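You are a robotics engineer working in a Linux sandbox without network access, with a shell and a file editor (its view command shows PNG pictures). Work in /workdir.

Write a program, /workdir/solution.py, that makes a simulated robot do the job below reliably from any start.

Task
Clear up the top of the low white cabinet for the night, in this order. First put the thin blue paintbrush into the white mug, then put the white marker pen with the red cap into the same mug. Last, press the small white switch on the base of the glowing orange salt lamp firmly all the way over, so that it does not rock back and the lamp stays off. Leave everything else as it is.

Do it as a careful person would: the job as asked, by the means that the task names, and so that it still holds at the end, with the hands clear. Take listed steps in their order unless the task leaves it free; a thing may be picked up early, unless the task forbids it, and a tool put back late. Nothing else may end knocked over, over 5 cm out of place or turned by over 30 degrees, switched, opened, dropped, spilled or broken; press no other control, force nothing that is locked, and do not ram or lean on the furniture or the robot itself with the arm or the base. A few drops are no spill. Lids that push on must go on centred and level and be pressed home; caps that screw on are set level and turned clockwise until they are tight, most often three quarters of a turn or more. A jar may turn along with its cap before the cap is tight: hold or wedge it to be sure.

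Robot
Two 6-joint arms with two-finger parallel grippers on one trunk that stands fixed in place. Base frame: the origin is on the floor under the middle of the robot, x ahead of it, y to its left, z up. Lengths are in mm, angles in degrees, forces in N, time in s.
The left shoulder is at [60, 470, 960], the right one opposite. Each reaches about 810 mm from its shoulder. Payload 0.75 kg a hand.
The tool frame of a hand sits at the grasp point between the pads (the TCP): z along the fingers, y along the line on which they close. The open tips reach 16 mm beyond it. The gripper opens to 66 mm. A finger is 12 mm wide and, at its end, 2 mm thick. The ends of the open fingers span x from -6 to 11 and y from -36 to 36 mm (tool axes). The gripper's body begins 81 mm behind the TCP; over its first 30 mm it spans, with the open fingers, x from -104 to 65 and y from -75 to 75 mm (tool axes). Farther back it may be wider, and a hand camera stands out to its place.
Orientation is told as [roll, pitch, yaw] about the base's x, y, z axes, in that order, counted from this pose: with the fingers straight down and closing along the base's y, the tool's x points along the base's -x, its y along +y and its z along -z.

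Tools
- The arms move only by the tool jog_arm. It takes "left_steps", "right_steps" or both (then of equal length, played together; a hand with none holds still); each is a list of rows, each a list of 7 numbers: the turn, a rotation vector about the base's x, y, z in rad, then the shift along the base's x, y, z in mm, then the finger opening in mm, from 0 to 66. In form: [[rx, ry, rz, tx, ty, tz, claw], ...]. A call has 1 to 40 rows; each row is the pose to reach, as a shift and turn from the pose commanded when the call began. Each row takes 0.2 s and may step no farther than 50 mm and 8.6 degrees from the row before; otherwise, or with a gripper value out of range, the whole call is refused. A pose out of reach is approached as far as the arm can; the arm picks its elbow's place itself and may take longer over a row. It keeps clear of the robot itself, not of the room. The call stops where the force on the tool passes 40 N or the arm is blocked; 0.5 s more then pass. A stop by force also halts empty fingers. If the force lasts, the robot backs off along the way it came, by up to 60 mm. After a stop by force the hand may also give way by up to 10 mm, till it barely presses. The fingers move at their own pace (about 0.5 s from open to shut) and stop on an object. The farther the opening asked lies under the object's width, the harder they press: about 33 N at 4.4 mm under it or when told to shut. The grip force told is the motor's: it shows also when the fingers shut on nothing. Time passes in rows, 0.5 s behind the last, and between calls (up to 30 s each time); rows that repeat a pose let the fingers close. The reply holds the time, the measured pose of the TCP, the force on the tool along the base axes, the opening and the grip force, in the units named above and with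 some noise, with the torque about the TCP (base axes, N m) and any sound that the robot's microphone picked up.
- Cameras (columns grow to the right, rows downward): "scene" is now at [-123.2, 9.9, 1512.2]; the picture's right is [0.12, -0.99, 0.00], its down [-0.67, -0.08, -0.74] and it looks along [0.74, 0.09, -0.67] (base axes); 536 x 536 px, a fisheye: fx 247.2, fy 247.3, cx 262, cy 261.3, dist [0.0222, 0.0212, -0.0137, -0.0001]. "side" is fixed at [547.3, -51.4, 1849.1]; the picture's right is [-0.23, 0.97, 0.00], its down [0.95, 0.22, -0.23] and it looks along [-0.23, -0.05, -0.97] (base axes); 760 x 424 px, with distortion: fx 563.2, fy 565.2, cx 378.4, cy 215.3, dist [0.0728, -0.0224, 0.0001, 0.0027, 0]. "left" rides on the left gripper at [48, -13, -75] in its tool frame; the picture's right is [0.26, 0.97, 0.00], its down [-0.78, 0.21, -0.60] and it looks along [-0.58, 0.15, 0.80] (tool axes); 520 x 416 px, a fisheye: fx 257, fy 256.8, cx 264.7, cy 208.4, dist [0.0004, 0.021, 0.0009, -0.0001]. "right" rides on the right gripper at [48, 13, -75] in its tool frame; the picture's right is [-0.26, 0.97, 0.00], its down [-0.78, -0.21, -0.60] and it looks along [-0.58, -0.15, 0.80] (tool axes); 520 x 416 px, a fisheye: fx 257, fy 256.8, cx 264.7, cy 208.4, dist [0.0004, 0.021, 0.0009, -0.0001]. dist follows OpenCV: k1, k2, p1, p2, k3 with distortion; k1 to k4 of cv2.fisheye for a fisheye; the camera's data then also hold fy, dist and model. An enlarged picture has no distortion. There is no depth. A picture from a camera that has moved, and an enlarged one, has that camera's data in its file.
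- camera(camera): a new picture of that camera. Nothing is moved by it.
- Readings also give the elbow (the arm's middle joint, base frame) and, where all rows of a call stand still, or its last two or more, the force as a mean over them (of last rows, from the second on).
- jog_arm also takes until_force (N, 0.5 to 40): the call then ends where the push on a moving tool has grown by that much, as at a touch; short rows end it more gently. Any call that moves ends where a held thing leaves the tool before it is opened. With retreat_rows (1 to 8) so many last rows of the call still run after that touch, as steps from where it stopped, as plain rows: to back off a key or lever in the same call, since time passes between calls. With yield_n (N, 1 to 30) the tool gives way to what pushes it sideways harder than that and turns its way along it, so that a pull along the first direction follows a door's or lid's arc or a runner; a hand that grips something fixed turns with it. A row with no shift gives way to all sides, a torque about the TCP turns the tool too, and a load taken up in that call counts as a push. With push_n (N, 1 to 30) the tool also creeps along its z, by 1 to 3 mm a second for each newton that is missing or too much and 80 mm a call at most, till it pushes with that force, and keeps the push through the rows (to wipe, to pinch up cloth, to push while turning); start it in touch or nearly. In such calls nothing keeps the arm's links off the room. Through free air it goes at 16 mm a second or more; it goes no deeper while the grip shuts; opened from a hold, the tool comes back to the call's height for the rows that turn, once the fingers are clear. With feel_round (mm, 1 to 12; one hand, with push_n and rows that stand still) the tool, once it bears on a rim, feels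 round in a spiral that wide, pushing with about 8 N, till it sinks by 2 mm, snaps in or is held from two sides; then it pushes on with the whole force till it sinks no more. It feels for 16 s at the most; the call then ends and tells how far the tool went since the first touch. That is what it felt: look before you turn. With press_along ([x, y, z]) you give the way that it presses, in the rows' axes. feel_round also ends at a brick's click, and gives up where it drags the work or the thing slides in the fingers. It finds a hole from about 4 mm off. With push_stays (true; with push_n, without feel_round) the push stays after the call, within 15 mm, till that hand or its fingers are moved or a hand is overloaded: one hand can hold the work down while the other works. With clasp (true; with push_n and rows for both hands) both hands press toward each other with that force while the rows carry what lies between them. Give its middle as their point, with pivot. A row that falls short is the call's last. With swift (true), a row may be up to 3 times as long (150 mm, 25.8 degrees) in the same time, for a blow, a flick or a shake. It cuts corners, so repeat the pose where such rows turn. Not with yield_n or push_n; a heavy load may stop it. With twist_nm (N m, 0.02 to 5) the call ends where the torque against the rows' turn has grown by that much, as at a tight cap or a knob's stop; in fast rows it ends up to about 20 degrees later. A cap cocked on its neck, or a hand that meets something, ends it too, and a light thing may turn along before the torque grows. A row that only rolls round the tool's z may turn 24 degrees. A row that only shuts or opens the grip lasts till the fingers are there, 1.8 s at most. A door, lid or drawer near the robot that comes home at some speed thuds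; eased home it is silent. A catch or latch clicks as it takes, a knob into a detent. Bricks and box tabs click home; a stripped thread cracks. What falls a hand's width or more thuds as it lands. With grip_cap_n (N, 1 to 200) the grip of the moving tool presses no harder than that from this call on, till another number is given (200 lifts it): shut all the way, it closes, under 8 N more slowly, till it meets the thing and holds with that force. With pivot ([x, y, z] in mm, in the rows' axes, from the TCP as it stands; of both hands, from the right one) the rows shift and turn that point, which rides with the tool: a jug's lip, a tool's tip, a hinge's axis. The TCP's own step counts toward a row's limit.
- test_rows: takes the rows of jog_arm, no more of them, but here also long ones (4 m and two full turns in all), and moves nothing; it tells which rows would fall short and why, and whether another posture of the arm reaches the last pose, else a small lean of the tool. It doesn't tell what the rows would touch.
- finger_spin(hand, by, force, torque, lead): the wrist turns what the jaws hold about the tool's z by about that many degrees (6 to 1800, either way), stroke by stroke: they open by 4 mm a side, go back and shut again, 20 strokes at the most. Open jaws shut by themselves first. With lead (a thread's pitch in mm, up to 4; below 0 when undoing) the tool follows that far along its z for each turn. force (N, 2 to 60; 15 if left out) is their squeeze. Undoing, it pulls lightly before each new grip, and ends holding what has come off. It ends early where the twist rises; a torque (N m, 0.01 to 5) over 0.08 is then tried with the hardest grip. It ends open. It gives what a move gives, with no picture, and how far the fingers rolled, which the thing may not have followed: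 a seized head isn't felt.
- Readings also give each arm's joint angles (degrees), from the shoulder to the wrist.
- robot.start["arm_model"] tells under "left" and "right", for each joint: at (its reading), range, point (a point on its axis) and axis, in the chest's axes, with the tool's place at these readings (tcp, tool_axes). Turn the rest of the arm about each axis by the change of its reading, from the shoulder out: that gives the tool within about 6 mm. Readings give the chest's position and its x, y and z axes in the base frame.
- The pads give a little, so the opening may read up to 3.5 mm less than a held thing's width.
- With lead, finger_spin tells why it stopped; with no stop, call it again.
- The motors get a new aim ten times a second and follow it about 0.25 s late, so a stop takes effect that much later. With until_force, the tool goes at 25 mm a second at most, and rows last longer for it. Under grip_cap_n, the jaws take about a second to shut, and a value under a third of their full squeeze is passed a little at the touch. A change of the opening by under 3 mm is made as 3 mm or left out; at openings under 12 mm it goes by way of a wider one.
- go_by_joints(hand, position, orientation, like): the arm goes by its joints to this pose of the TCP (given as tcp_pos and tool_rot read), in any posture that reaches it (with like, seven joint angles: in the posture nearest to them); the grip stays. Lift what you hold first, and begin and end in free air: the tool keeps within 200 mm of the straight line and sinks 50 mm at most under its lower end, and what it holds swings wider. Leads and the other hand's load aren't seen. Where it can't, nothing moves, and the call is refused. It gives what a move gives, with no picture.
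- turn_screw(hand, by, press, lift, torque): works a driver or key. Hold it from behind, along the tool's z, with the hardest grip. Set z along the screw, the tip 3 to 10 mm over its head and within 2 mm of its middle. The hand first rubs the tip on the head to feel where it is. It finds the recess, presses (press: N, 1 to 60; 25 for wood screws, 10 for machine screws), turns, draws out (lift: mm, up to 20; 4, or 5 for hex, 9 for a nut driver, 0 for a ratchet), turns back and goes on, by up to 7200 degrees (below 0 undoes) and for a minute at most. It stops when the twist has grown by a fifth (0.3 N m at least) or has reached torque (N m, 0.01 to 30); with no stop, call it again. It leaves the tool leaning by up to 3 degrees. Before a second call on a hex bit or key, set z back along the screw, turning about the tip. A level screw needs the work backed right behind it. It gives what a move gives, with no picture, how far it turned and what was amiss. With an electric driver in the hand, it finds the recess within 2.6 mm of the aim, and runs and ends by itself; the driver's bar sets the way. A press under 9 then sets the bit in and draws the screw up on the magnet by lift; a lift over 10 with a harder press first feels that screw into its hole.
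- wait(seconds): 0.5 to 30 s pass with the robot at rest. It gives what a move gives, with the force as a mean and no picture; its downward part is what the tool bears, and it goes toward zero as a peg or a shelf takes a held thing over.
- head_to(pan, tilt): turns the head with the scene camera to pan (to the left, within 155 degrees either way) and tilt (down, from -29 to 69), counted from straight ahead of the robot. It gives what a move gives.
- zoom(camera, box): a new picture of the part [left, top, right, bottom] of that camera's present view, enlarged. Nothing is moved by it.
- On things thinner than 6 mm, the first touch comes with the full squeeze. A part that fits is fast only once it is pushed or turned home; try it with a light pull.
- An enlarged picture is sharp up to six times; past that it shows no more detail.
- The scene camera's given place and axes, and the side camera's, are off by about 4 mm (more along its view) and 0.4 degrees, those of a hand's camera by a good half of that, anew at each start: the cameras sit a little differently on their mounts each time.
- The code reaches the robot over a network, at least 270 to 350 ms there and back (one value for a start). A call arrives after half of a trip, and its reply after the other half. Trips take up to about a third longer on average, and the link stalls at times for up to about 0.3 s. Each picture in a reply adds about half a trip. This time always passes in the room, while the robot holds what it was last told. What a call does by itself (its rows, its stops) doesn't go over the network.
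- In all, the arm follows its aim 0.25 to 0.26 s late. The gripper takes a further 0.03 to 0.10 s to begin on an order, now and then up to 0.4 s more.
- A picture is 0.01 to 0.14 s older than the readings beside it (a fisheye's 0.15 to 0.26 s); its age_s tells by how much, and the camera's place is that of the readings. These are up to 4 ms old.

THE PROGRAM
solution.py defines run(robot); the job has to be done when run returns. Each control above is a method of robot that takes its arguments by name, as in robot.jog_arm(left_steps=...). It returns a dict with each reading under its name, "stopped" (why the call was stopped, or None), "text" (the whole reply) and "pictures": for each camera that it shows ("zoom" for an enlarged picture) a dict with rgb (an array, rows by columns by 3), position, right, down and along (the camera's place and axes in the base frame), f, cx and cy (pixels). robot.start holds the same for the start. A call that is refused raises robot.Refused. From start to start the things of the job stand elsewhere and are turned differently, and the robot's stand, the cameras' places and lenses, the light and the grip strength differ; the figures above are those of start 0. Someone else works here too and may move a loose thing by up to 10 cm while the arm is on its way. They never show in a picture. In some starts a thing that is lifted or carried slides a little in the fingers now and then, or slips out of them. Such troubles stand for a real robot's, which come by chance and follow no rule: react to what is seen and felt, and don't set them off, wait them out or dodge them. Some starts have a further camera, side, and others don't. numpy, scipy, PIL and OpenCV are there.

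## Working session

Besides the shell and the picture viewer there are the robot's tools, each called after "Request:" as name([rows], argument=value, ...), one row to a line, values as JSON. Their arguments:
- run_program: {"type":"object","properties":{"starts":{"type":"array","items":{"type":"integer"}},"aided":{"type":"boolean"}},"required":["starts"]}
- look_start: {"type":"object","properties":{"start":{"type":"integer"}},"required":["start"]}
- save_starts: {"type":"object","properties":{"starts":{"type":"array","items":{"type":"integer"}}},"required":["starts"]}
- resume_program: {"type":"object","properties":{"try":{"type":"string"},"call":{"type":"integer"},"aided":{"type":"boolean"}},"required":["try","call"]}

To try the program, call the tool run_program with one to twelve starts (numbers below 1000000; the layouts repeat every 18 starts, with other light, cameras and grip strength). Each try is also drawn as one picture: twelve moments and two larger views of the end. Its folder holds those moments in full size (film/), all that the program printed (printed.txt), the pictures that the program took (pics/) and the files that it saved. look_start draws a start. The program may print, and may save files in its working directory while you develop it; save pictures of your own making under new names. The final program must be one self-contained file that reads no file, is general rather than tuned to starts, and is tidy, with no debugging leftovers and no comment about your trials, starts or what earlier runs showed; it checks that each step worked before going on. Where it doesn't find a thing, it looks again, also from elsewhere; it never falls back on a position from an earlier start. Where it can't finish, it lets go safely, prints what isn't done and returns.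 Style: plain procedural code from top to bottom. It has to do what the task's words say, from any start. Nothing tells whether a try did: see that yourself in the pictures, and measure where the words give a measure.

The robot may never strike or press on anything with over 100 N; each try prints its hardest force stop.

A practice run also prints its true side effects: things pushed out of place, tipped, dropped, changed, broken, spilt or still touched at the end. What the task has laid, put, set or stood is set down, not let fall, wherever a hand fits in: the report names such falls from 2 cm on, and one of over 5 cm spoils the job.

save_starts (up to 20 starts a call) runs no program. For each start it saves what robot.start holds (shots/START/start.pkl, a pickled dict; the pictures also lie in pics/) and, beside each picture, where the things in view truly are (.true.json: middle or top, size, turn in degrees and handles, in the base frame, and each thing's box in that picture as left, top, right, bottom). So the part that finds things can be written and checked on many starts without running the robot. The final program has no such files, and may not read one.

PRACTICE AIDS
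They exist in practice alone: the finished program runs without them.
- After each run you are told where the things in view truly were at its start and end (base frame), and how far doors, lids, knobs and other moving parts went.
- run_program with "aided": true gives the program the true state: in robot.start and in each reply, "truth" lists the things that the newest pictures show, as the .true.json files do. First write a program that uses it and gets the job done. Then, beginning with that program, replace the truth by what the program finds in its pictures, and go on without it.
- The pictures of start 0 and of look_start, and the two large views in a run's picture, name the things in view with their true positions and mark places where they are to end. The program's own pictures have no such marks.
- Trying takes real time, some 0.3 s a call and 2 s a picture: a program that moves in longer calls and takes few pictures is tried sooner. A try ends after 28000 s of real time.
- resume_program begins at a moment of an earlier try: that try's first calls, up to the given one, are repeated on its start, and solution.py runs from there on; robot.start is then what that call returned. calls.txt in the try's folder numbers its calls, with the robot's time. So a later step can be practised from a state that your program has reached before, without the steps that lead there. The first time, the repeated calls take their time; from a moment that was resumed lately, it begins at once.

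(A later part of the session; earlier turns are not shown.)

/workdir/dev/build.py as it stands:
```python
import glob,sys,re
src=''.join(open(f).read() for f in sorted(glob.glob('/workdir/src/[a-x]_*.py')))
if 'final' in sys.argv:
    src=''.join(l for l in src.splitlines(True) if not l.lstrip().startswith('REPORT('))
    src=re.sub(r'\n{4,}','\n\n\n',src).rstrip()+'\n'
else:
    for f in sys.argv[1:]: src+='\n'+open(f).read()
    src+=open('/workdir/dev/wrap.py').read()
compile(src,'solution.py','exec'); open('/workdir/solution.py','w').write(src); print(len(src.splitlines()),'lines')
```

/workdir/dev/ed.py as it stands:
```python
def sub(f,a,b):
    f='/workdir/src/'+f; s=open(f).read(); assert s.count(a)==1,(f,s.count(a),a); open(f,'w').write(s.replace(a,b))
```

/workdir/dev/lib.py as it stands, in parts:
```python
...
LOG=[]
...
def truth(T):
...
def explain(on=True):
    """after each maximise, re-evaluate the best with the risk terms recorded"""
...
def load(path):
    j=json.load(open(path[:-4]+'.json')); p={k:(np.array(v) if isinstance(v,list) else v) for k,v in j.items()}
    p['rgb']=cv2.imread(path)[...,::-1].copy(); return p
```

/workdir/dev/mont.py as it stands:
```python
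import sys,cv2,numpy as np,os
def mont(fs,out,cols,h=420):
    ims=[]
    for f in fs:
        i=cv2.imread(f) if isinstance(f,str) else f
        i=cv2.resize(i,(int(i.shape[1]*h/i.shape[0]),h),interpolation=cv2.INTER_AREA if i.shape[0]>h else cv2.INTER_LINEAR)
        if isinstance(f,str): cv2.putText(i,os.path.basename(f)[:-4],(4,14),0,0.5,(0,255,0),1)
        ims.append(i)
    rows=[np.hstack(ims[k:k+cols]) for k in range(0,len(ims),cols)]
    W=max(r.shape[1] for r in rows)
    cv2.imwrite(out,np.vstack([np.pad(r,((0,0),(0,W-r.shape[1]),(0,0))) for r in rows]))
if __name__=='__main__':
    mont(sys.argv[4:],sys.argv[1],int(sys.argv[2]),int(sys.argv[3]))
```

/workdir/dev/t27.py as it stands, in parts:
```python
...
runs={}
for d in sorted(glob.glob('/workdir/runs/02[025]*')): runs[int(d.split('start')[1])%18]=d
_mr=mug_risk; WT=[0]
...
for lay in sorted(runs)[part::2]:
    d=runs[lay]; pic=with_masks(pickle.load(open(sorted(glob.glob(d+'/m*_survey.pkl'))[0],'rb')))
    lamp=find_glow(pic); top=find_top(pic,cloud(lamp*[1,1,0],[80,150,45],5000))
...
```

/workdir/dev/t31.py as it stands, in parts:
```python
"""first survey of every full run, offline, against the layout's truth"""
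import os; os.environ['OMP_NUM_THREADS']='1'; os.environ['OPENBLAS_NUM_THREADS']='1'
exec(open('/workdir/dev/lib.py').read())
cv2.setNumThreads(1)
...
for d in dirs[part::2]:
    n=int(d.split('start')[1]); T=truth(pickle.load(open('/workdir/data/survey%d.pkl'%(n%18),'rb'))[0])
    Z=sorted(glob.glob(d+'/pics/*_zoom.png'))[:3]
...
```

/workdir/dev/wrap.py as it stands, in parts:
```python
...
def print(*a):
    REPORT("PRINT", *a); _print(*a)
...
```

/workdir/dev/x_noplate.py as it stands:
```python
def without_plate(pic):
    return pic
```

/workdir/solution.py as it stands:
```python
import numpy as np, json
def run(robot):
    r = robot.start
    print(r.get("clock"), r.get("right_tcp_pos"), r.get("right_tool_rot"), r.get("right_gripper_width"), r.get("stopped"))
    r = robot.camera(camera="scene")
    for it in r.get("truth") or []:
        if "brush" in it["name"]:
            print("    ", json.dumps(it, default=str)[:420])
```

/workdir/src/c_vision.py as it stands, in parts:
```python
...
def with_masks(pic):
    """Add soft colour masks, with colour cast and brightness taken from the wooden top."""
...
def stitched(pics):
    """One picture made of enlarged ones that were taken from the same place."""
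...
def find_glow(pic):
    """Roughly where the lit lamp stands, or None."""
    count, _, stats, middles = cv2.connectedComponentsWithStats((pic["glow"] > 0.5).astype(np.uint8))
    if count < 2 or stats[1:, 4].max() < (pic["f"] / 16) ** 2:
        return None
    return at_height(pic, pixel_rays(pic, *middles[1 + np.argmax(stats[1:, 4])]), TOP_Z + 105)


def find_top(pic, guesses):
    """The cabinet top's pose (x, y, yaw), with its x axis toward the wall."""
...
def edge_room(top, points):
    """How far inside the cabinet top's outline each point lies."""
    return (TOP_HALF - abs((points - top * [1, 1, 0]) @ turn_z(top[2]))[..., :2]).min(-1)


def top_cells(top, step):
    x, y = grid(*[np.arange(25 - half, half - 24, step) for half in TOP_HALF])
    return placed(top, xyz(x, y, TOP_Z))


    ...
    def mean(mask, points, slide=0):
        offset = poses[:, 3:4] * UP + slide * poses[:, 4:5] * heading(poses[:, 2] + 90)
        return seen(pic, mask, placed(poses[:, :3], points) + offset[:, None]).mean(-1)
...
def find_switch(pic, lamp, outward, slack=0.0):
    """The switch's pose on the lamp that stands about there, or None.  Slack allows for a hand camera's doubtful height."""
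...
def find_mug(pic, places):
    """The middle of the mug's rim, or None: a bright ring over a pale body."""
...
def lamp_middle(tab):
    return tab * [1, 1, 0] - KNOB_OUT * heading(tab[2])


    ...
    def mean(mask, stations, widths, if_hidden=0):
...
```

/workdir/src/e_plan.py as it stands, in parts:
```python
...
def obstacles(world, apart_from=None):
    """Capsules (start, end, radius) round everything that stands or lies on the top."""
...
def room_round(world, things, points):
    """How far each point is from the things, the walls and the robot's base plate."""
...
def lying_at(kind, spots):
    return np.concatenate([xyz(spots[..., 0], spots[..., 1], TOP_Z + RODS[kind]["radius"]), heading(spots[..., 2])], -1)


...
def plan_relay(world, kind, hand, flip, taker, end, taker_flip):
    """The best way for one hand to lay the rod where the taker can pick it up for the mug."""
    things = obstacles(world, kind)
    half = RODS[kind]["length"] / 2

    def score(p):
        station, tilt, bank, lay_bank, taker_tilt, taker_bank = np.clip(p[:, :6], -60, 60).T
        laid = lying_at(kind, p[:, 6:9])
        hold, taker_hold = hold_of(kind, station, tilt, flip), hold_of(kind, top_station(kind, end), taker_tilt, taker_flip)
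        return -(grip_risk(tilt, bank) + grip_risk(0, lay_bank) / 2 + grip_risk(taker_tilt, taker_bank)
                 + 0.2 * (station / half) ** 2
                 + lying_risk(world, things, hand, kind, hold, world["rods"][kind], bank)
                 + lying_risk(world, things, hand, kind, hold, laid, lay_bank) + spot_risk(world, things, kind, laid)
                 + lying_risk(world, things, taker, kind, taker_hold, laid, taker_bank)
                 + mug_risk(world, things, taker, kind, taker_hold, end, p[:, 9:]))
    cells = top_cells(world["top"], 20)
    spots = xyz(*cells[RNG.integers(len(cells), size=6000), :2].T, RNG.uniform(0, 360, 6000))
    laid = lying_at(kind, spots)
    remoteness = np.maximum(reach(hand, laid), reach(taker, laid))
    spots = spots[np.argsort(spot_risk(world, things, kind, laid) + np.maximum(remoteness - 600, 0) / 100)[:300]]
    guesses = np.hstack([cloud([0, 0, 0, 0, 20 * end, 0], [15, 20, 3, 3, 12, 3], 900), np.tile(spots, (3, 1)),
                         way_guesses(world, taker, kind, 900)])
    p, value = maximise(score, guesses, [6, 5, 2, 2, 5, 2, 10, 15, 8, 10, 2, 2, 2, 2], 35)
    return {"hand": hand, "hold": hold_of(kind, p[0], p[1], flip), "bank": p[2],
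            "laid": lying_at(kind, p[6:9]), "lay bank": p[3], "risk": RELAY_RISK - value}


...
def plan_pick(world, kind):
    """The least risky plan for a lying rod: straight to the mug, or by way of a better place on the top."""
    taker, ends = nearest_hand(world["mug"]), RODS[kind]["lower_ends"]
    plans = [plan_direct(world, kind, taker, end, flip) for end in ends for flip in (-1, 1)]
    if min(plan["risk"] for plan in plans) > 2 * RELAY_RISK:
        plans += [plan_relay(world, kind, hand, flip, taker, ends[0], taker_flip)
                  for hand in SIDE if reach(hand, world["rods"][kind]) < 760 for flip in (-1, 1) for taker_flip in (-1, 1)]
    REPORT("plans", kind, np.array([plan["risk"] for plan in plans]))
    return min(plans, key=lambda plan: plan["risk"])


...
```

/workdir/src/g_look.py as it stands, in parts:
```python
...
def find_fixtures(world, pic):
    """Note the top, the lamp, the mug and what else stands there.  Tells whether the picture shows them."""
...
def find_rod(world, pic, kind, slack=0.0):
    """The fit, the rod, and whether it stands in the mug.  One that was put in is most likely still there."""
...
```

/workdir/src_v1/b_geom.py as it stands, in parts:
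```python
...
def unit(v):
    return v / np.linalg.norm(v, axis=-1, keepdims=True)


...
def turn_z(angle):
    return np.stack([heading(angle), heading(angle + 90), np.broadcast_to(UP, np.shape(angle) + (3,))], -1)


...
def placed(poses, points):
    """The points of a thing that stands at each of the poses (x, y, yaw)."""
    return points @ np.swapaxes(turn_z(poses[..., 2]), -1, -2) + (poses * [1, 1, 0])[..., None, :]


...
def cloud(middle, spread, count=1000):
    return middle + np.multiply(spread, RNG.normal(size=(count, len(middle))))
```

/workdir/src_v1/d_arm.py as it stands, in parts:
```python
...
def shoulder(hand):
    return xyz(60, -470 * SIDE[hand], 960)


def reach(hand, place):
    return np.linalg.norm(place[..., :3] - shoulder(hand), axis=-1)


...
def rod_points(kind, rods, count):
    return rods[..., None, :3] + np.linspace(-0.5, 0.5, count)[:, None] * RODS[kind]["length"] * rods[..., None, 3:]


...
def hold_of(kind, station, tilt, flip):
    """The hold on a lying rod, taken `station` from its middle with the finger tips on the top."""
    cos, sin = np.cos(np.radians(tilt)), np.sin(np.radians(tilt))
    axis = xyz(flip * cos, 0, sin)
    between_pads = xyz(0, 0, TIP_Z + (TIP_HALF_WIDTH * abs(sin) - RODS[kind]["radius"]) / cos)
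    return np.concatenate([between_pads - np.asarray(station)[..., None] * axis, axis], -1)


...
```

```bash
cd /workdir && python3 dev/build.py final >/dev/null && cp -r src src_v3a && python3 - <<'EOF'
import sys; sys.path.insert(0,'dev')
from ed import sub
sub('e_plan.py','''        station, tilt, bank, lay_bank, taker_tilt, taker_bank = np.clip(p[:, :6], -60, 60).T
        laid = lying_at(kind, p[:, 6:9])
''','''        tilt, bank, lay_bank, taker_tilt, taker_bank = np.clip(p[:, 1:6], -60, 60).T
        station, laid = outmost * np.sin(p[:, 0]), lying_at(kind, p[:, 6:9])
''')
sub('e_plan.py','''    half = RODS[kind]["length"] / 2

    def score(p):
        tilt''','''    outmost = 0.38 * RODS[kind]["length"]

    def score(p):
        tilt''')
sub('e_plan.py','''                 + 0.2 * (station / half) ** 2
''','''                 + 0.12 * (station / outmost) ** 2
''')
sub('e_plan.py','''cloud([0, 0, 0, 0, 20 * end, 0], [15, 20, 3, 3, 12, 3], 900)''','''cloud([0, 0, 0, 0, 20 * end, 0], [0.6, 25, 5, 3, 12, 3], 900)''')
sub('e_plan.py','''[6, 5, 2, 2, 5, 2, 10, 15, 8, 10, 2, 2, 2, 2], 35)
    return {"hand": hand, "hold": hold_of(kind, p[0], p[1], flip)''','''[0.1, 5, 2, 2, 5, 2, 10, 15, 8, 10, 2, 2, 2, 2], 35)
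    return {"hand": hand, "hold": hold_of(kind, outmost * np.sin(p[0]), p[1], flip)''')
sub('e_plan.py','''        plans += [plan_relay(world, kind, hand, flip, taker, ends[0], taker_flip)
                  for hand in SIDE if reach(hand, world["rods"][kind]) < 760 for flip''','''        hands = [hand for hand in SIDE if reach(hand, rod_points(kind, world["rods"][kind], 3)).min() < 780]
        plans += [plan_relay(world, kind, hand, flip, taker, ends[0], taker_flip)
                  for hand in hands for flip''')
EOF
cat > dev/t33.py <<'EOF'
"""recoverability of dropped rods: t33.py SRC PART"""
import os; os.environ['OMP_NUM_THREADS']='1'; os.environ['OPENBLAS_NUM_THREADS']='1'
import sys
exec(open('/workdir/dev/lib.py').read().replace('/workdir/src/','/workdir/'+sys.argv[1]+'/'))
cv2.setNumThreads(1)
runs={}
for d in sorted(glob.glob('/workdir/runs/02[025]*')): runs[int(d.split('start')[1])%18]=d
out=[]
for lay in sorted(runs):
    R=np.random.default_rng(lay); RNG=np.random.default_rng(0)
    d=runs[lay]; pic=with_masks(without_plate(pickle.load(open(sorted(glob.glob(d+'/m*_survey.pkl'))[0],'rb'))))
    T=truth(pickle.load(open('/workdir/data/survey%d.pkl'%lay,'rb'))[0])
    w={'top':T['top'].copy(),'lamp':lamp_middle(T['tab']),'done':{},'put in':set(),'wide':pic,'rods':{}}
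    assert find_fixtures(w,pic)
    base={k:find_rod(w,pic,k)[1] for k in RODS}
    for kind,count in (('brush',6),('marker',4)):
        n=0
        while n<count:
            w['rods']={k:v.copy() for k,v in base.items()}
            src=base['marker'][:3]
            if kind=='marker':
                h=unit(w['mug']*[1,1,0]-shoulder('right')*[1,1,0])@turn_z(R.uniform(-50,50))
                ax=unit(h*0.68+UP); w['rods']['brush']=np.append(w['mug']*[1,1,0]-30*h+747*UP+112*ax,ax)
            else: src=placed(w['top'],xyz([-100],[50],0))[0]
            c=src+R.uniform(0,1)**0.5*(w['mug']-src)+R.normal(size=3)*70
            rod=lying_at(kind,np.array([c[0],c[1],R.uniform(0,360)]))
            pts=rod_points(kind,rod,25); room=room_round(w,obstacles(w,kind),pts).min()-RODS[kind]['radius']
            if edge_room(w['top'],rod[:3])<15 or room<0: continue
            w['rods'][kind]=rod; t=time.time(); p=plan_pick(w,kind); n+=1
            out.append((lay,kind,p['risk'],room,rod,'laid' in p,p['hold'],time.time()-t,{k:v for k,v in w.items() if k not in('wide','view')}))
    pickle.dump(out,open('/tmp/rec_%s.pkl'%sys.argv[1],'wb'))
EOF
(python3 dev/t33.py src_v3a > /tmp/a0 2>&1 & python3 dev/t33.py src > /tmp/a1 2>&1; wait); cat /tmp/a0 /tmp/a1
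```

```text
Still running in the background as job /tmp/bash_jobs.1000/a35a03f43962 (pid 8356).
```

```bash
cd /workdir && cat /tmp/a0 /tmp/a1; cat > dev/t34.py <<'EOF'
import pickle,sys,numpy as np
np.set_printoptions(precision=1,suppress=True,linewidth=200)
A,B=[pickle.load(open('/tmp/rec_%s.pkl'%n,'rb')) for n in sys.argv[1:3]]
for kind in ('brush','marker'):
    for n,X in (('old',A),('new',B)):
        r=np.array([x[2] for x in X if x[1]==kind]); print(kind,n,len(r),'<=1.5:',(r<=1.5).sum(),'<=2:',(r<=2).sum(),'<=3:',(r<=3).sum(),'time',np.mean([x[7] for x in X if x[1]==kind]).round(1))
for a,b in zip(A,B):
    if max(a[2],b[2])>2.2: print(a[0],a[1],'old %.1f new %.1f room %d'%(a[2],b[2],a[3]),a[4][[0,1,3,4]],'mug',a[8]['mug'][:2].round(),'relay' if b[5] else '','st %d tilt %d'%(-b[6][:3]@b[6][3:],np.degrees(np.arcsin(b[6][5]))))
EOF
python3 dev/t34.py src_v3a src
```

```text
brush old 108 <=1.5: 99 <=2: 100 <=3: 105 time 2.7
brush new 108 <=1.5: 99 <=2: 101 <=3: 105 time 3.3
marker old 72 <=1.5: 58 <=2: 68 <=3: 72 time 5.2
marker new 72 <=1.5: 59 <=2: 68 <=3: 72 time 6.5
1 brush old 2.7 new 1.6 room 3 [561.5 -47.    0.3  -1. ] mug [ 619. -190.] relay st 75 tilt 5
2 brush old 2.3 new 2.6 room 16 [616.2 -88.4  -0.6   0.8] mug [ 591. -223.] relay st 95 tilt -43
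4 marker old 2.5 new 2.5 room 21 [ 496.5 -279.2    0.9   -0.5] mug [ 416. -313.]  st -51 tilt 38
8 brush old 9.6 new 4.1 room 4 [ 733.  -161.4    0.5    0.9] mug [ 625. -148.] relay st -93 tilt 35
9 brush old 13.2 new 3.4 room 6 [736.6 -89.1   1.   -0.1] mug [ 736. -181.] relay st -93 tilt 34
9 brush old 2.5 new 2.2 room 14 [652.9 -47.8  -0.1  -1. ] mug [ 736. -181.]  st 42 tilt -25
9 brush old 9.1 new 3.8 room 5 [685.1 -72.7   0.9  -0.4] mug [ 736. -181.] relay st -85 tilt 21
9 brush old 2.3 new 2.0 room 44 [632.7 -82.6   0.4   0.9] mug [ 736. -181.] relay st -80 tilt 21
9 marker old 2.5 new 2.5 room 58 [642.3  23.   -0.4  -0.9] mug [ 736. -181.]  st 51 tilt -41
12 marker old 2.4 new 2.2 room 10 [ 438.4 -165.2   -0.    -1. ] mug [ 375. -298.] relay st 28 tilt 11
```

```bash
cd /workdir && cat > dev/t35.py <<'EOF'
exec(open('/workdir/dev/lib.py').read())
d='/workdir/runs/033_start153/'
pic=with_masks(without_plate(pickle.load(open(d+'m116_survey.pkl','rb'))))
T=truth(pickle.load(open('/workdir/data/survey9.pkl','rb'))[0])
w={'top':T['top'].copy(),'lamp':lamp_middle(T['tab']),'done':{},'put in':set(),'wide':pic,'rods':{}}
assert find_fixtures(w,pic)
w['rods']={k:find_rod(w,pic,k)[1] for k in RODS}
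print(w['rods'],w['tall'][:,:2].round())
explain()
for rep in range(2):
    TERMS.clear(); p=plan_pick(w,'brush'); print(p)
    for v,q,t in sorted(TERMS,key=lambda x:x[0])[:3]: print(round(v,2),q,t)
EOF
python3 dev/t35.py; grep -n "risk(" src/e_plan.py | cut -c1-150
```

```text
{'brush': array([760.1, -29. , 744.7,   1. ,   0.2,  -0. ]), 'marker': array([572.7,  -9.8, 749. ,   0.8,   0.6,  -0. ])} [[769.  38.]
 [798.  66.]
 [804.  17.]
 [825. -61.]
 [833.  45.]
 [854.  80.]
 [853. -90.]
 [861.  16.]
 [881. -62.]
 [896.  23.]
 [917. -41.]]
{'hand': 'right', 'hold': array([-59.4,   0. ,  76.9,  -0.7,   0. ,   0.7]), 'bank': np.float64(18.09893399930192), 'laid': array([475. , -27.6, 744.7,  -0.5,   0.8,   0. ]), 'lay bank': np.float64(-12.355475179958697), 'risk': np.float64(5.652770149871843)}
5.35 [ -1.5  46.   18.1 -12.4   1.2 -11.6 475.  -27.6 122.2  40.8  16.2   5.6  -6.9  -3.1] ['lying:35=1.65', 'lying:35=0.34', 'spot:145=0.78', 'spot:145=0.32', 'lying:35=0.16', 'mug:35=0.11', 'mug:55=0.16', 'mug:35=0.11', 'mug:51=0.11']
5.45 [ -1.4  44.3  23.5 -16.9  -3.2  -7.9 406.4  15.3 134.2  42.2  15.9  15.8   5.9  -0.2] ['lying:35=1.65', 'lying:35=0.26', 'spot:145=0.62', 'spot:145=0.18', 'lying:35=0.19', 'mug:35=0.12', 'mug:55=0.11', 'mug:35=0.12', 'mug:51=0.24']
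6.33 [ -1.5  37.8   7.7 -15.   -4.3  -9.  446.6 -23.3 132.   42.6   7.    2.5  -4.3  -6. ] ['lying:35=3.81', 'lying:35=0.20', 'spot:145=0.71', 'spot:145=0.17', 'lying:35=0.09']
{'hand': 'right', 'hold': array([62.5,  0. , 66.5,  0.8,  0. ,  0.6]), 'bank': np.float64(6.950058544023974), 'laid': array([397.6,  31.8, 744.7,  -0.7,   0.7,   0. ]), 'lay bank': np.float64(-12.179359095992996), 'risk': np.float64(6.609877428695455)}
6.31 [ -1.2  39.6   7.  -12.2  -2.  -11.8 397.6  31.8 133.2  48.4  10.5   3.4  -8.   -2.3] ['lying:35=3.88', 'lying:35=0.21', 'spot:145=0.53', 'spot:145=0.11', 'lying:35=0.16', 'mug:35=0.14', 'mug:35=0.14']
6.9 [ -1.6  43.   -4.3  -4.6   6.9 -10.9 404.   36.4 486.   32.   13.  -10.3  -0.4 -11.4] ['lying:35=4.03', 'lying:35=0.29', 'spot:145=0.72', 'spot:145=0.08', 'lying:35=0.20', 'mug:35=0.19', 'mug:55=0.09', 'mug:35=0.19']
7.69 [ -1.1  42.4   3.9   9.9  -8.8  10.2 499.  -77.3 317.8  28.1   5.2 -12.9  11.2   1.2] ['lying:35=4.17', 'lying:35=0.80', 'spot:145=0.79', 'spot:145=0.23', 'lying:35=0.08', 'mug:35=0.11', 'mug:55=0.12', 'mug:35=0.11']
28:def risk(margin):
33:def limit_risk(joints):
35:    return risk(np.minimum(joints - JOINT_LOW, JOINT_HIGH - joints).min(-1) / 14) + 0.15 * ramp(joints[..., 2], 60, 20) ** 2
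38:def joints_risk(world, things, hand, joints, opening, load=None, watched=None):
47:    total = (limit_risk(joints) + risk(((room_round(world, things, points) - radii) / error).min(-1) * 0.7)
48:             + risk(((points[..., 2] - TOP_Z - radii) / error)[..., 6:].min(-1)))
51:        total = total + risk((sight - radii).min(-1) / 30)
55:        total = total + risk((room_round(world, things, points).min(-1) - RODS[kind]["radius"]) / 15)
59:def line_risk(world, things, hand, places, axes, opening, load=None, watched=None):
63:    return joints_risk(world, things, hand, joints, opening, load, watched).max(0) + flipping
66:def lying_risk(world, things, hand, kind, hold, rod, bank):
68:    return line_risk(world, things, hand, [place, place + HOVER * UP], axes, RODS[kind]["opening"])
86:def mug_risk(world, things, hand, kind, hold, end, way):
94:    return (line_risk(world, things, hand, places, axes, 2 * RODS[kind]["radius"], (kind, hold))
95:            + line_risk(world, things, hand, [inside, inside + retreat(axes)], axes, RODS[kind]["opening"]) / 2
96:            + joints_risk(world, things, hand, inverse(hand, over, axes), 10, watched=watched) / 2
98:            + risk((MUG_INNER - RODS[kind]["radius"] - stray) / 6) + 0.6 * RODS[kind]["top-heavy"] * overhang)
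105:def grip_risk(tilt, bank):
126:        return -(grip_risk(tilt, bank) + lying_risk(world, things, hand, kind, hold, world["rods"][kind], bank)
127:                 + mug_risk(world, things, hand, kind, hold, end, p[:, 2:]))
138:def spot_risk(world, things, kind, rod):
145:    return (risk(edge_room(world["top"], points).min(-1) / 60) + risk(room_round(world, things, points).min(-1) / 50)
158:        return -(grip_risk(tilt, bank) + grip_risk(0, lay_bank) / 2 + grip_risk(taker_tilt, taker_bank)
160:                 + lying_risk(world, things, hand, kind, hold, world["rods"][kind], bank)
161:                 + lying_risk(world, things, hand, kind, hold, laid, lay_bank) + spot_risk(world, things, kind, laid)
162:                 + lying_risk(world, things, taker, kind, taker_hold, laid, taker_bank)
163:                 + mug_risk(world, things, taker, kind, taker_hold, end, p[:, 9:]))
168:    spots = spots[np.argsort(spot_risk(world, things, kind, laid) + np.maximum(remoteness - 600, 0) / 100)[:300]]
183:        return -(lying_risk(world, things, hand, kind, hold, laid, p[:, 3]) + spot_risk(world, things, kind, laid)
207:    risks = joints_risk(world, obstacles(world, load[0]), hand, joints, 2 * RODS[load[0]]["radius"], load)
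218:        return -mug_risk(world, things, hand, kind, hold, end, ways) - abs(inverse(hand, over, axes) - now).sum(-1) / 4000
247:        risks = (line_risk(world, things, hand, approach, axes, SWITCH_OPENING)
248:                 + limit_risk(inverse(hand, np.array([place, place + SWITCH_OPENING * switch_way(world)]), axes)).max(0)
268:        risks = joints_risk(world, things, hand, joints, world["opening"][hand], load)
269:        risks += risk((place[..., 2] - TOP_Z - TIP_Z) / 30)
272:            risks += (risk((rod_points(load[0], rod, 2)[..., 2].min(-1) - TOP_Z) / 30) + (rod[..., 2] - TOP_Z) / 1500
276:    REPORT("path", hand, round(-_, 2), "worst", round(joints_risk(world, (*capsules, radii), hand, paths(bends), world["opening"][hand], load).max
```

```bash
cd /workdir && rm -rf src && cp -r src_v3a src && python3 dev/build.py final && python3 dev/lint.py && cp solution.py final_v3.py && diff final_v2.py final_v3.py
```

```text
1279 lines
undefined set()
'left' 'ij' 'down' 'along' 'dist' 'pale match' 'xyz' 'stopped' 'force' 'zoom' 'pan' 
longest [124, 124, 124, 124, 124, 124, 124, 123, 122, 122, 122, 121, 121, 121, 121, 121, 120, 120, 120, 120, 120, 119, 119, 118, 117, 117, 117, 117, 117, 117]
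34c34
< PLATE_MIDDLE, PLATE_HALF = np.array([-35.0, 0, 813]), np.array([205.0, 600, 20])
---
> PLATE_MIDDLE, PLATE_HALF = np.array([-30.0, 0, 819]), np.array([205.0, 600, 26])
194a195,201
> def without_plate(pic):
>     """The picture with the robot's base plate blacked out, since in bright light it passes for a pale thing."""
>     rows, columns = np.indices(pic["rgb"].shape[:2])
>     spots = at_height(pic, pixel_rays(pic, columns, rows), PLATE_MIDDLE[2] + PLATE_HALF[2])
>     return {**pic, "rgb": pic["rgb"] * (abs(spots - PLATE_MIDDLE) > PLATE_HALF + 4)[..., :2].any(-1, keepdims=True)}
> 
> 
953c960
<     return {**pic, "position": pic["position"] + world["shift"]}
---
>     return {**without_plate(pic), "position": pic["position"] + world["shift"]}
1023c1030,1033
<     """Find everything on the top afresh, with the hands out of the way, and note which steps are done."""
---
>     """Find everything on the top afresh, with the hands out of the way, and note which steps are done.
> 
>     Where a hand camera has just sighted a rod elsewhere than expected, the better of the two views counts.
>     """
1038a1049,1051
>         sighted_fit, sighted = world["sighted"].pop(kind, (0.0, None))
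>         if sighted_fit > fit:
>             fit, rod, in_mug = sighted_fit, sighted, False
1068c1081,1082
<             raise Trouble(f"the {kind} has been moved")
---
>             world["sighted"][kind] = fit, rod
>             raise Trouble(f"the {kind} lies otherwise than it seemed")
1236,1237c1250,1252
<     world = {"reply": robot.start, "shift": np.zeros(3), "held": None, "put in": set(), "done": dict.fromkeys(STEPS, False),
<              "trail": {hand: np.zeros(6) for hand in SIDE}, "opening": dict.fromkeys(SIDE, FULL_OPENING)}
---
>     world = {"reply": robot.start, "shift": np.zeros(3), "held": None, "sighted": {}, "put in": set(),
>              "done": dict.fromkeys(STEPS, False), "opening": dict.fromkeys(SIDE, FULL_OPENING),
>              "trail": {hand: np.zeros(6) for hand in SIDE}}
```

Request:
run_program(starts=[157,158,159,160,161,162,163,164,165,166,167,171])

```text
start 157: the program ran to its end; ended at 240 s after 156 calls; force stops 0; side effects: none; picture: runs/035_start157/film.png
truly, at the start (base frame, mm): art brush middle [486.0, -13.0, 745.0], turned -133.0 degrees; mug middle [521.0, -590.0, 787.0], turned 1.0 degrees; marker pen middle [542.0, -466.0, 749.0], turned 50.0 degrees; lamp switch middle [520.0, -225.0, 764.0], slid to 5.0 (shut -5.0, open 5.0); lid middle [690.0, -510.0, 950.0], turned 90.0 degrees; spray bottle trigger middle [702.0, -648.0, 965.0], turned to -0.0 degrees (shut 0.0, open 20.0); salt lamp middle [589.0, -230.0, 840.0], turned 90.0 degrees; water bottle middle [690.0, -510.0, 846.0], turned 90.0 degrees; spray bottle middle [670.0, -630.0, 875.0], turned 150.0 degrees
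truly, at the end (base frame, mm): art brush middle [536.0, -587.0, 840.0], turned 8.0 degrees; mug middle [521.0, -590.0, 787.0], turned 1.0 degrees; marker pen middle [508.0, -575.0, 814.0], turned 26.0 degrees; lamp switch middle [520.0, -235.0, 764.0], slid to -5.0 (shut -5.0, open 5.0)
truly, parts that move: lamp switch slides from -5 (shut) to 5 (open) mm: 5 at the start, -5 to 5 on the way, -5 at the end; spray bottle trigger turns from 0 (shut) to 20 (open) degrees: -0 at the start, -0 to -0 on the way, -0 at the end; left cabinet door turns from 0 (shut) to 105 (open) degrees: 0 at the start, 0 to 0 on the way, 0 at the end; right cabinet door turns from 0 (shut) to 105 (open) degrees: 0 at the start, 0 to 0 on the way, 0 at the end
Done: put the paintbrush into the mug.
Done: put the marker into the mug.
Done: switch the lamp off.

start 158: the program ran to its end; ended at 290 s after 181 calls; force stops 0; side effects: none; picture: runs/035_start158/film.png
truly, at the start (base frame, mm): art brush middle [430.0, 298.0, 745.0], turned 14.0 degrees; mug middle [464.0, -328.0, 787.0], turned 0.0 degrees; marker pen middle [453.0, -121.0, 749.0], turned -173.0 degrees; lamp switch middle [470.0, 25.0, 764.0], slid to 5.0 (shut -5.0, open 5.0); salt lamp middle [539.0, 20.0, 840.0], turned 90.0 degrees; lid middle [640.0, -260.0, 950.0], turned 90.0 degrees; water bottle middle [640.0, -260.0, 846.0], turned 90.0 degrees; spray bottle middle [620.0, -380.0, 875.0], turned 150.0 degrees
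truly, at the end (base frame, mm): art brush middle [476.0, -342.0, 839.0], turned -28.0 degrees; mug middle [464.0, -328.0, 787.0], turned 0.0 degrees; marker pen middle [455.0, -315.0, 814.0], turned 46.0 degrees; lamp switch middle [470.0, 15.0, 764.0], slid to -5.0 (shut -5.0, open 5.0)
truly, parts that move: lamp switch slides from -5 (shut) to 5 (open) mm: 5 at the start, -5 to 5 on the way, -5 at the end; left cabinet door turns from 0 (shut) to 105 (open) degrees: 0 at the start, 0 to 0 on the way, 0 at the end; right cabinet door turns from 0 (shut) to 105 (open) degrees: 0 at the start, 0 to 0 on the way, 0 at the end
Done: put the paintbrush into the mug.
Done: put the marker into the mug.
Done: switch the lamp off.

start 159: the program ran to its end; ended at 313 s after 202 calls; force stops 0; side effects: none; picture: runs/035_start159/film.png
truly, at the start (base frame, mm): art brush middle [450.0, 109.0, 745.0], turned -82.0 degrees; mug middle [574.0, -247.0, 787.0], turned 138.0 degrees; marker pen middle [408.0, -165.0, 749.0], turned 86.0 degrees; lamp switch middle [520.0, -25.0, 764.0], slid to 5.0 (shut -5.0, open 5.0); lid middle [690.0, -310.0, 950.0], turned 90.0 degrees; salt lamp middle [589.0, -30.0, 840.0], turned 90.0 degrees; water bottle middle [690.0, -310.0, 846.0], turned 90.0 degrees; spray bottle middle [670.0, -430.0, 875.0], turned 150.0 degrees
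truly, at the end (base frame, mm): art brush middle [611.0, -282.0, 839.0], turned -41.0 degrees; mug middle [573.0, -248.0, 787.0], turned 138.0 degrees; marker pen middle [583.0, -281.0, 814.0], turned 7.0 degrees; lamp switch middle [520.0, -36.0, 764.0], slid to -5.0 (shut -5.0, open 5.0)
truly, parts that move: lamp switch slides from -5 (shut) to 5 (open) mm: 5 at the start, -5 to 5 on the way, -5 at the end; left cabinet door turns from 0 (shut) to 105 (open) degrees: 0 at the start, 0 to 0 on the way, 0 at the end; right cabinet door turns from 0 (shut) to 105 (open) degrees: 0 at the start, 0 to 0 on the way, 0 at the end
Done: put the paintbrush into the mug.
Done: put the marker into the mug.
Done: switch the lamp off.

start 160: the program ran to its end; ended at 377 s after 224 calls; force stops 0; side effects: none; picture: runs/035_start160/film.png
truly, at the start (base frame, mm): art brush middle [541.0, 268.0, 745.0], turned -82.0 degrees; mug middle [494.0, -386.0, 787.0], turned 85.0 degrees; marker pen middle [579.0, -163.0, 749.0], turned -179.0 degrees; lamp switch middle [570.0, -25.0, 764.0], slid to 5.0 (shut -5.0, open 5.0); salt lamp middle [639.0, -30.0, 840.0], turned 90.0 degrees
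truly, at the end (base frame, mm): art brush middle [525.0, -413.0, 840.0], turned -19.0 degrees; mug middle [494.0, -386.0, 787.0], turned 85.0 degrees; marker pen middle [482.0, -399.0, 809.0], turned 106.0 degrees; lamp switch middle [570.0, -36.0, 764.0], slid to -5.0 (shut -5.0, open 5.0)
truly, parts that move: lamp switch slides from -5 (shut) to 5 (open) mm: 5 at the start, -5 to 5 on the way, -5 at the end; left cabinet door turns from 0 (shut) to 105 (open) degrees: 0 at the start, 0 to 0 on the way, 0 at the end; right cabinet door turns from 0 (shut) to 105 (open) degrees: 0 at the start, 0 to 0 on the way, 0 at the end
Trying again: the brush lies otherwise than it seemed.
Trying again: the left arm's move ended early (stopped in row 5 (left hand): the held thing left the tool; the commanded pose is now the measured one).
Done: put the paintbrush into the mug.
Done: put the marker into the mug.
Done: switch the lamp off.

start 161: the program ran to its end; ended at 334 s after 198 calls; force stops 0; side effects: none; picture: runs/035_start161/film.png
truly, at the start (base frame, mm): art brush middle [420.0, 53.0, 745.0], turned 96.0 degrees; mug middle [457.0, -366.0, 787.0], turned 51.0 degrees; marker pen middle [521.0, -176.0, 749.0], turned -12.0 degrees; lamp switch middle [470.0, 25.0, 764.0], slid to 5.0 (shut -5.0, open 5.0); salt lamp middle [539.0, 20.0, 840.0], turned 90.0 degrees; lid middle [640.0, -260.0, 950.0], turned 90.0 degrees; water bottle middle [640.0, -260.0, 846.0], turned 90.0 degrees; spray bottle middle [620.0, -380.0, 875.0], turned 150.0 degrees; salt lamp cord middle [643.0, 209.0, 755.0]
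truly, at the end (base frame, mm): art brush middle [479.0, -380.0, 840.0], turned -5.0 degrees; mug middle [457.0, -366.0, 787.0], turned 51.0 degrees; marker pen middle [439.0, -392.0, 814.0], turned 30.0 degrees; lamp switch middle [470.0, 15.0, 764.0], slid to -5.0 (shut -5.0, open 5.0)
truly, parts that move: lamp switch slides from -5 (shut) to 5 (open) mm: 5 at the start, -5 to 5 on the way, -5 at the end; left cabinet door turns from 0 (shut) to 105 (open) degrees: 0 at the start, 0 to 0 on the way, 0 at the end; right cabinet door turns from 0 (shut) to 105 (open) degrees: 0 at the start, 0 to 0 on the way, 0 at the end
Trying again: the brush lies otherwise than it seemed.
Done: put the paintbrush into the mug.
Done: put the marker into the mug.
Done: switch the lamp off.

start 162: the program ran to its end; ended at 296 s after 184 calls; force stops 0; side effects: none; picture: runs/035_start162/film.png
truly, at the start (base frame, mm): art brush middle [488.0, 260.0, 745.0], turned -61.0 degrees; mug middle [460.0, -401.0, 787.0], turned -22.0 degrees; marker pen middle [454.0, -117.0, 749.0], turned 166.0 degrees; lamp switch middle [470.0, 25.0, 764.0], slid to 5.0 (shut -5.0, open 5.0); salt lamp middle [539.0, 20.0, 840.0], turned 90.0 degrees; lid middle [640.0, -260.0, 950.0], turned 90.0 degrees; water bottle middle [640.0, -260.0, 846.0], turned 90.0 degrees; salt lamp cord middle [643.0, 209.0, 755.0]; spray bottle trigger middle [652.0, -398.0, 965.0], turned to -0.0 degrees (shut 0.0, open 20.0); spray bottle middle [620.0, -380.0, 875.0], turned 150.0 degrees; salt lamp plug middle [738.0, 260.0, 860.0], turned -90.0 degrees
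truly, at the end (base frame, mm): art brush middle [473.0, -378.0, 840.0], turned 17.0 degrees; mug middle [460.0, -401.0, 787.0], turned -22.0 degrees; marker pen middle [459.0, -395.0, 811.0], turned 18.0 degrees; lamp switch middle [470.0, 6.0, 764.0], slid to -5.0 (shut -5.0, open 5.0)
truly, parts that move: lamp switch slides from -5 (shut) to 5 (open) mm: 5 at the start, -5 to 5 on the way, -5 at the end; spray bottle trigger turns from 0 (shut) to 20 (open) degrees: -0 at the start, -0 to -0 on the way, -0 at the end; left cabinet door turns from 0 (shut) to 105 (open) degrees: 0 at the start, 0 to 0 on the way, 0 at the end; right cabinet door turns from 0 (shut) to 105 (open) degrees: 0 at the start, 0 to 0 on the way, 0 at the end
Done: put the paintbrush into the mug.
Done: put the marker into the mug.
Done: switch the lamp off.

start 163: the program ran to its end; ended at 301 s after 188 calls; force stops 0; side effects: none; picture: runs/035_start163/film.png
truly, at the start (base frame, mm): art brush middle [468.0, 324.0, 745.0], turned -105.0 degrees; mug middle [593.0, -187.0, 787.0], turned 147.0 degrees; marker pen middle [524.0, -43.0, 749.0], turned 99.0 degrees; lamp switch middle [570.0, 25.0, 764.0], slid to 5.0 (shut -5.0, open 5.0); salt lamp middle [639.0, 20.0, 840.0], turned 90.0 degrees
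truly, at the end (base frame, mm): art brush middle [637.0, -212.0, 840.0], turned -21.0 degrees; mug middle [593.0, -187.0, 787.0], turned 147.0 degrees; marker pen middle [611.0, -180.0, 814.0], turned 47.0 degrees; lamp switch middle [570.0, 15.0, 764.0], slid to -5.0 (shut -5.0, open 5.0)
truly, parts that move: lamp switch slides from -5 (shut) to 5 (open) mm: 5 at the start, -5 to 5 on the way, -5 at the end; left cabinet door turns from 0 (shut) to 105 (open) degrees: 0 at the start, 0 to 0 on the way, 0 at the end; right cabinet door turns from 0 (shut) to 105 (open) degrees: 0 at the start, 0 to 0 on the way, 0 at the end
Done: put the paintbrush into the mug.
Done: put the marker into the mug.
Done: switch the lamp off.

start 164: the program ran to its end; ended at 98 s after 126 calls; force stops 0; side effects: none; picture: runs/035_start164/film.png
truly, at the start (base frame, mm): art brush middle [611.0, 215.0, 745.0], turned 83.0 degrees; mug middle [597.0, -214.0, 787.0], turned 74.0 degrees; marker pen middle [514.0, -98.0, 749.0], turned -10.0 degrees; lamp switch middle [570.0, 25.0, 764.0], slid to 5.0 (shut -5.0, open 5.0)
truly, at the end (base frame, mm): art brush middle [611.0, 215.0, 745.0], turned 83.0 degrees; mug middle [597.0, -214.0, 787.0], turned 74.0 degrees; marker pen middle [514.0, -98.0, 749.0], turned -10.0 degrees; lamp switch middle [570.0, 25.0, 764.0], slid to 5.0 (shut -5.0, open 5.0)
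truly, parts that move: lamp switch slides from -5 (shut) to 5 (open) mm: 5 at the start, 5 to 5 on the way, 5 at the end
Trying again: the mug or the lamp's switch is not to be seen.
Trying again: the mug or the lamp's switch is not to be seen.
Trying again: the mug or the lamp's switch is not to be seen.
Trying again: the mug or the lamp's switch is not to be seen.
Trying again: the mug or the lamp's switch is not to be seen.
Trying again: the mug or the lamp's switch is not to be seen.
Trying again: the mug or the lamp's switch is not to be seen.
Giving up: the mug or the lamp's switch is not to be seen.
Not done: put the paintbrush into the mug.
Not done: put the marker into the mug.
Not done: switch the lamp off.

start 165: the program ran to its end; ended at 317 s after 197 calls; force stops 0; side effects: none; picture: runs/035_start165/film.png
truly, at the start (base frame, mm): art brush middle [324.0, 152.0, 745.0], turned 97.0 degrees; mug middle [344.0, -378.0, 787.0], turned -156.0 degrees; marker pen middle [381.0, -214.0, 749.0], turned 17.0 degrees; lamp switch middle [420.0, -25.0, 764.0], slid to 5.0 (shut -5.0, open 5.0); lid middle [590.0, -310.0, 950.0], turned 90.0 degrees; salt lamp middle [489.0, -30.0, 840.0], turned 90.0 degrees; water bottle middle [590.0, -310.0, 846.0], turned 90.0 degrees; spray bottle middle [570.0, -430.0, 875.0], turned 150.0 degrees
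truly, at the end (base frame, mm): art brush middle [368.0, -338.0, 840.0], turned 63.0 degrees; mug middle [344.0, -378.0, 787.0], turned -156.0 degrees; marker pen middle [360.0, -389.0, 814.0], turned 61.0 degrees; lamp switch middle [420.0, -41.0, 764.0], slid to -5.0 (shut -5.0, open 5.0); spray bottle trigger middle [602.0, -448.0, 965.0], turned to -0.0 degrees (shut 0.0, open 20.0); lid middle [590.0, -310.0, 950.0], turned 90.0 degrees; spray bottle middle [570.0, -430.0, 875.0], turned 150.0 degrees
truly, parts that move: lamp switch slides from -5 (shut) to 5 (open) mm: 5 at the start, -5 to 5 on the way, -5 at the end; left cabinet door turns from 0 (shut) to 105 (open) degrees: 0 at the start, 0 to 0 on the way, 0 at the end; right cabinet door turns from 0 (shut) to 105 (open) degrees: 0 at the start, 0 to 0 on the way, 0 at the end; spray bottle trigger turns from 0 (shut) to 20 (open) degrees: -0 at the start, -0 to -0 on the way, -0 at the end
Trying again: the brush lies otherwise than it seemed.
Done: put the paintbrush into the mug.
Done: put the marker into the mug.
Done: switch the lamp off.

start 166: the program ran to its end; ended at 295 s after 188 calls; force stops 0; side effects: none; picture: runs/035_start166/film.png
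truly, at the start (base frame, mm): art brush middle [484.0, 288.0, 745.0], turned 14.0 degrees; mug middle [434.0, -326.0, 787.0], turned -20.0 degrees; marker pen middle [475.0, -98.0, 749.0], turned 176.0 degrees; lamp switch middle [520.0, 25.0, 764.0], slid to 5.0 (shut -5.0, open 5.0); salt lamp middle [589.0, 20.0, 840.0], turned 90.0 degrees; lid middle [690.0, -260.0, 950.0], turned 90.0 degrees
truly, at the end (base frame, mm): art brush middle [424.0, -286.0, 842.0], turned 57.0 degrees; mug middle [434.0, -326.0, 787.0], turned -20.0 degrees; marker pen middle [413.0, -324.0, 814.0], turned 95.0 degrees; lamp switch middle [520.0, 15.0, 764.0], slid to -5.0 (shut -5.0, open 5.0)
truly, parts that move: lamp switch slides from -5 (shut) to 5 (open) mm: 5 at the start, -5 to 5 on the way, -5 at the end; left cabinet door turns from 0 (shut) to 105 (open) degrees: 0 at the start, 0 to 0 on the way, 0 at the end; right cabinet door turns from 0 (shut) to 105 (open) degrees: 0 at the start, 0 to 0 on the way, 0 at the end
Done: put the paintbrush into the mug.
Done: put the marker into the mug.
Done: switch the lamp off.

start 167: the program ran to its end; ended at 359 s after 220 calls; force stops 0; side effects: none; picture: runs/035_start167/film.png
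truly, at the start (base frame, mm): art brush middle [513.0, 300.0, 745.0], turned -93.0 degrees; mug middle [552.0, -398.0, 787.0], turned 129.0 degrees; marker pen middle [522.0, -222.0, 749.0], turned 108.0 degrees; lamp switch middle [570.0, 25.0, 764.0], slid to 5.0 (shut -5.0, open 5.0); salt lamp middle [639.0, 20.0, 840.0], turned 90.0 degrees; lid middle [740.0, -260.0, 950.0], turned 90.0 degrees; water bottle middle [740.0, -260.0, 846.0], turned 90.0 degrees; spray bottle middle [720.0, -380.0, 875.0], turned 150.0 degrees
truly, at the end (base frame, mm): art brush middle [594.0, -401.0, 840.0], turned 32.0 degrees; mug middle [552.0, -398.0, 787.0], turned 129.0 degrees; marker pen middle [578.0, -398.0, 814.0], turned 27.0 degrees; lamp switch middle [570.0, 15.0, 764.0], slid to -5.0 (shut -5.0, open 5.0)
truly, parts that move: lamp switch slides from -5 (shut) to 5 (open) mm: 5 at the start, -5 to 5 on the way, -5 at the end; left cabinet door turns from 0 (shut) to 105 (open) degrees: 0 at the start, 0 to 0 on the way, 0 at the end; right cabinet door turns from 0 (shut) to 105 (open) degrees: 0 at the start, 0 to 0 on the way, 0 at the end
Trying again: the brush lies otherwise than it seemed.
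Trying again: the left arm's move ended early (stopped in row 5 (left hand): the held thing left the tool; the commanded pose is now the measured one).
Done: put the paintbrush into the mug.
Done: put the marker into the mug.
Done: switch the lamp off.

start 171: the program ran to its end; ended at 370 s after 218 calls; force stops 1, the hardest at 40 N; side effects: none; picture: runs/035_start171/film.png
truly, at the start (base frame, mm): art brush middle [272.0, 185.0, 745.0], turned -28.0 degrees; mug middle [732.0, -167.0, 787.0], turned 106.0 degrees; marker pen middle [561.0, -1.0, 749.0], turned 39.0 degrees; lamp switch middle [456.0, 138.0, 764.0], slid to 5.0 (shut -5.0, open 5.0); salt lamp middle [508.0, 183.0, 840.0], turned 135.0 degrees; salt lamp plug middle [479.0, 494.0, 860.0], turned -45.0 degrees; salt lamp cord middle [449.0, 390.0, 755.0]
truly, at the end (base frame, mm): art brush middle [743.0, -150.0, 841.0], turned 59.0 degrees; mug middle [732.0, -167.0, 787.0], turned 106.0 degrees; marker pen middle [735.0, -194.0, 814.0], turned 70.0 degrees; lamp switch middle [464.0, 131.0, 764.0], slid to -5.0 (shut -5.0, open 5.0); salt lamp plug middle [479.0, 494.0, 860.0], turned -45.0 degrees; salt lamp cord middle [449.0, 390.0, 755.0]
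truly, parts that move: lamp switch slides from -5 (shut) to 5 (open) mm: 5 at the start, -5 to 5 on the way, -5 at the end; left cabinet door turns from 0 (shut) to 105 (open) degrees: 0 at the start, 0 to 0 on the way, 0 at the end; right cabinet door turns from 0 (shut) to 105 (open) degrees: 0 at the start, 0 to 0 on the way, 0 at the end; spray bottle trigger turns from 0 (shut) to 20 (open) degrees: -0 at the start, -0 to -0 on the way, -0 at the end
Trying again: the marker lies otherwise than it seemed.
Done: put the paintbrush into the mug.
Done: put the marker into the mug.
Done: switch the lamp off.
```

```bash
cd /workdir && cat > dev/t36.py <<'EOF'
exec(open('/workdir/dev/lib.py').read())
np.set_printoptions(precision=2)
d=glob.glob('/workdir/runs/'+sys.argv[1]+'*')[0]; n=int(d.split('start')[1]); T=truth(pickle.load(open('/workdir/data/survey%d.pkl'%(n%18),'rb'))[0])
Z=sorted(glob.glob(d+'/pics/*_zoom.png'))
wide=with_masks(load([f for f in sorted(glob.glob(d+'/pics/*_scene.png')) if '/000_' not in f][0]))
lamp=find_glow(wide); print('glow',lamp,'top',find_top(wide,cloud(lamp*[1,1,0],[80,150,45],5000)),T['top'],T['tab'],T['mug'])
for k in range(2):
    pic=with_masks(stitched([without_plate(load(f)) for f in Z[3*k:3*k+3]]))
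    LOG.clear(); top=find_top(pic,cloud(T['top'],[10,10,1.5],400)); glow=find_glow(pic); print(top,glow)
    if top is not None: print(find_switch(pic,glow if glow is not None else lamp,top[2]+180),find_mug(pic,top_cells(top,3)),LOG)
    if k==0:
        cv2.imwrite('/tmp/s0.png',pic['rgb'][...,::-1])
        for m in ('wood','pale','glow','brown','grey'): cv2.imwrite('/tmp/s_%s.png'%m,(pic[m]*255).astype(np.uint8))
EOF
python3 dev/t36.py 035_start164; python3 dev/mont.py /tmp/m.png 2 420 /tmp/s0.png /tmp/s_wood.png /tmp/s_pale.png /tmp/s_glow.png /tmp/s_brown.png /tmp/s_grey.png
```

```text
Traceback (most recent call last):
  File "/workdir/dev/t36.py", line 6, in <module>
    lamp=find_glow(wide); print('glow',lamp,'top',find_top(wide,cloud(lamp*[1,1,0],[80,150,45],5000)),T['top'],T['tab'],T['mug'])
                                                                      ~~~~^~~~~~~~
TypeError: can't multiply sequence by non-int of type 'NoneType'
[ WARN:0@0.027] global loadsave.cpp:275 findDecoder imread_('/tmp/s_wood.png'): can't open/read file: check file path/integrity
Traceback (most recent call last):
  File "/workdir/dev/mont.py", line 13, in <module>
    mont(sys.argv[4:],sys.argv[1],int(sys.argv[2]),int(sys.argv[3]))
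    ~~~~^^^^^^^^^^^^^^^^^^^^^^^^^^^^^^^^^^^^^^^^^^^^^^^^^^^^^^^^^^^^
  File "/workdir/dev/mont.py", line 6, in mont
    i=cv2.resize(i,(int(i.shape[1]*h/i.shape[0]),h),interpolation=cv2.INTER_AREA if i.shape[0]>h else cv2.INTER_LINEAR)
                        ^^^^^^^
AttributeError: 'NoneType' object has no attribute 'shape'
```

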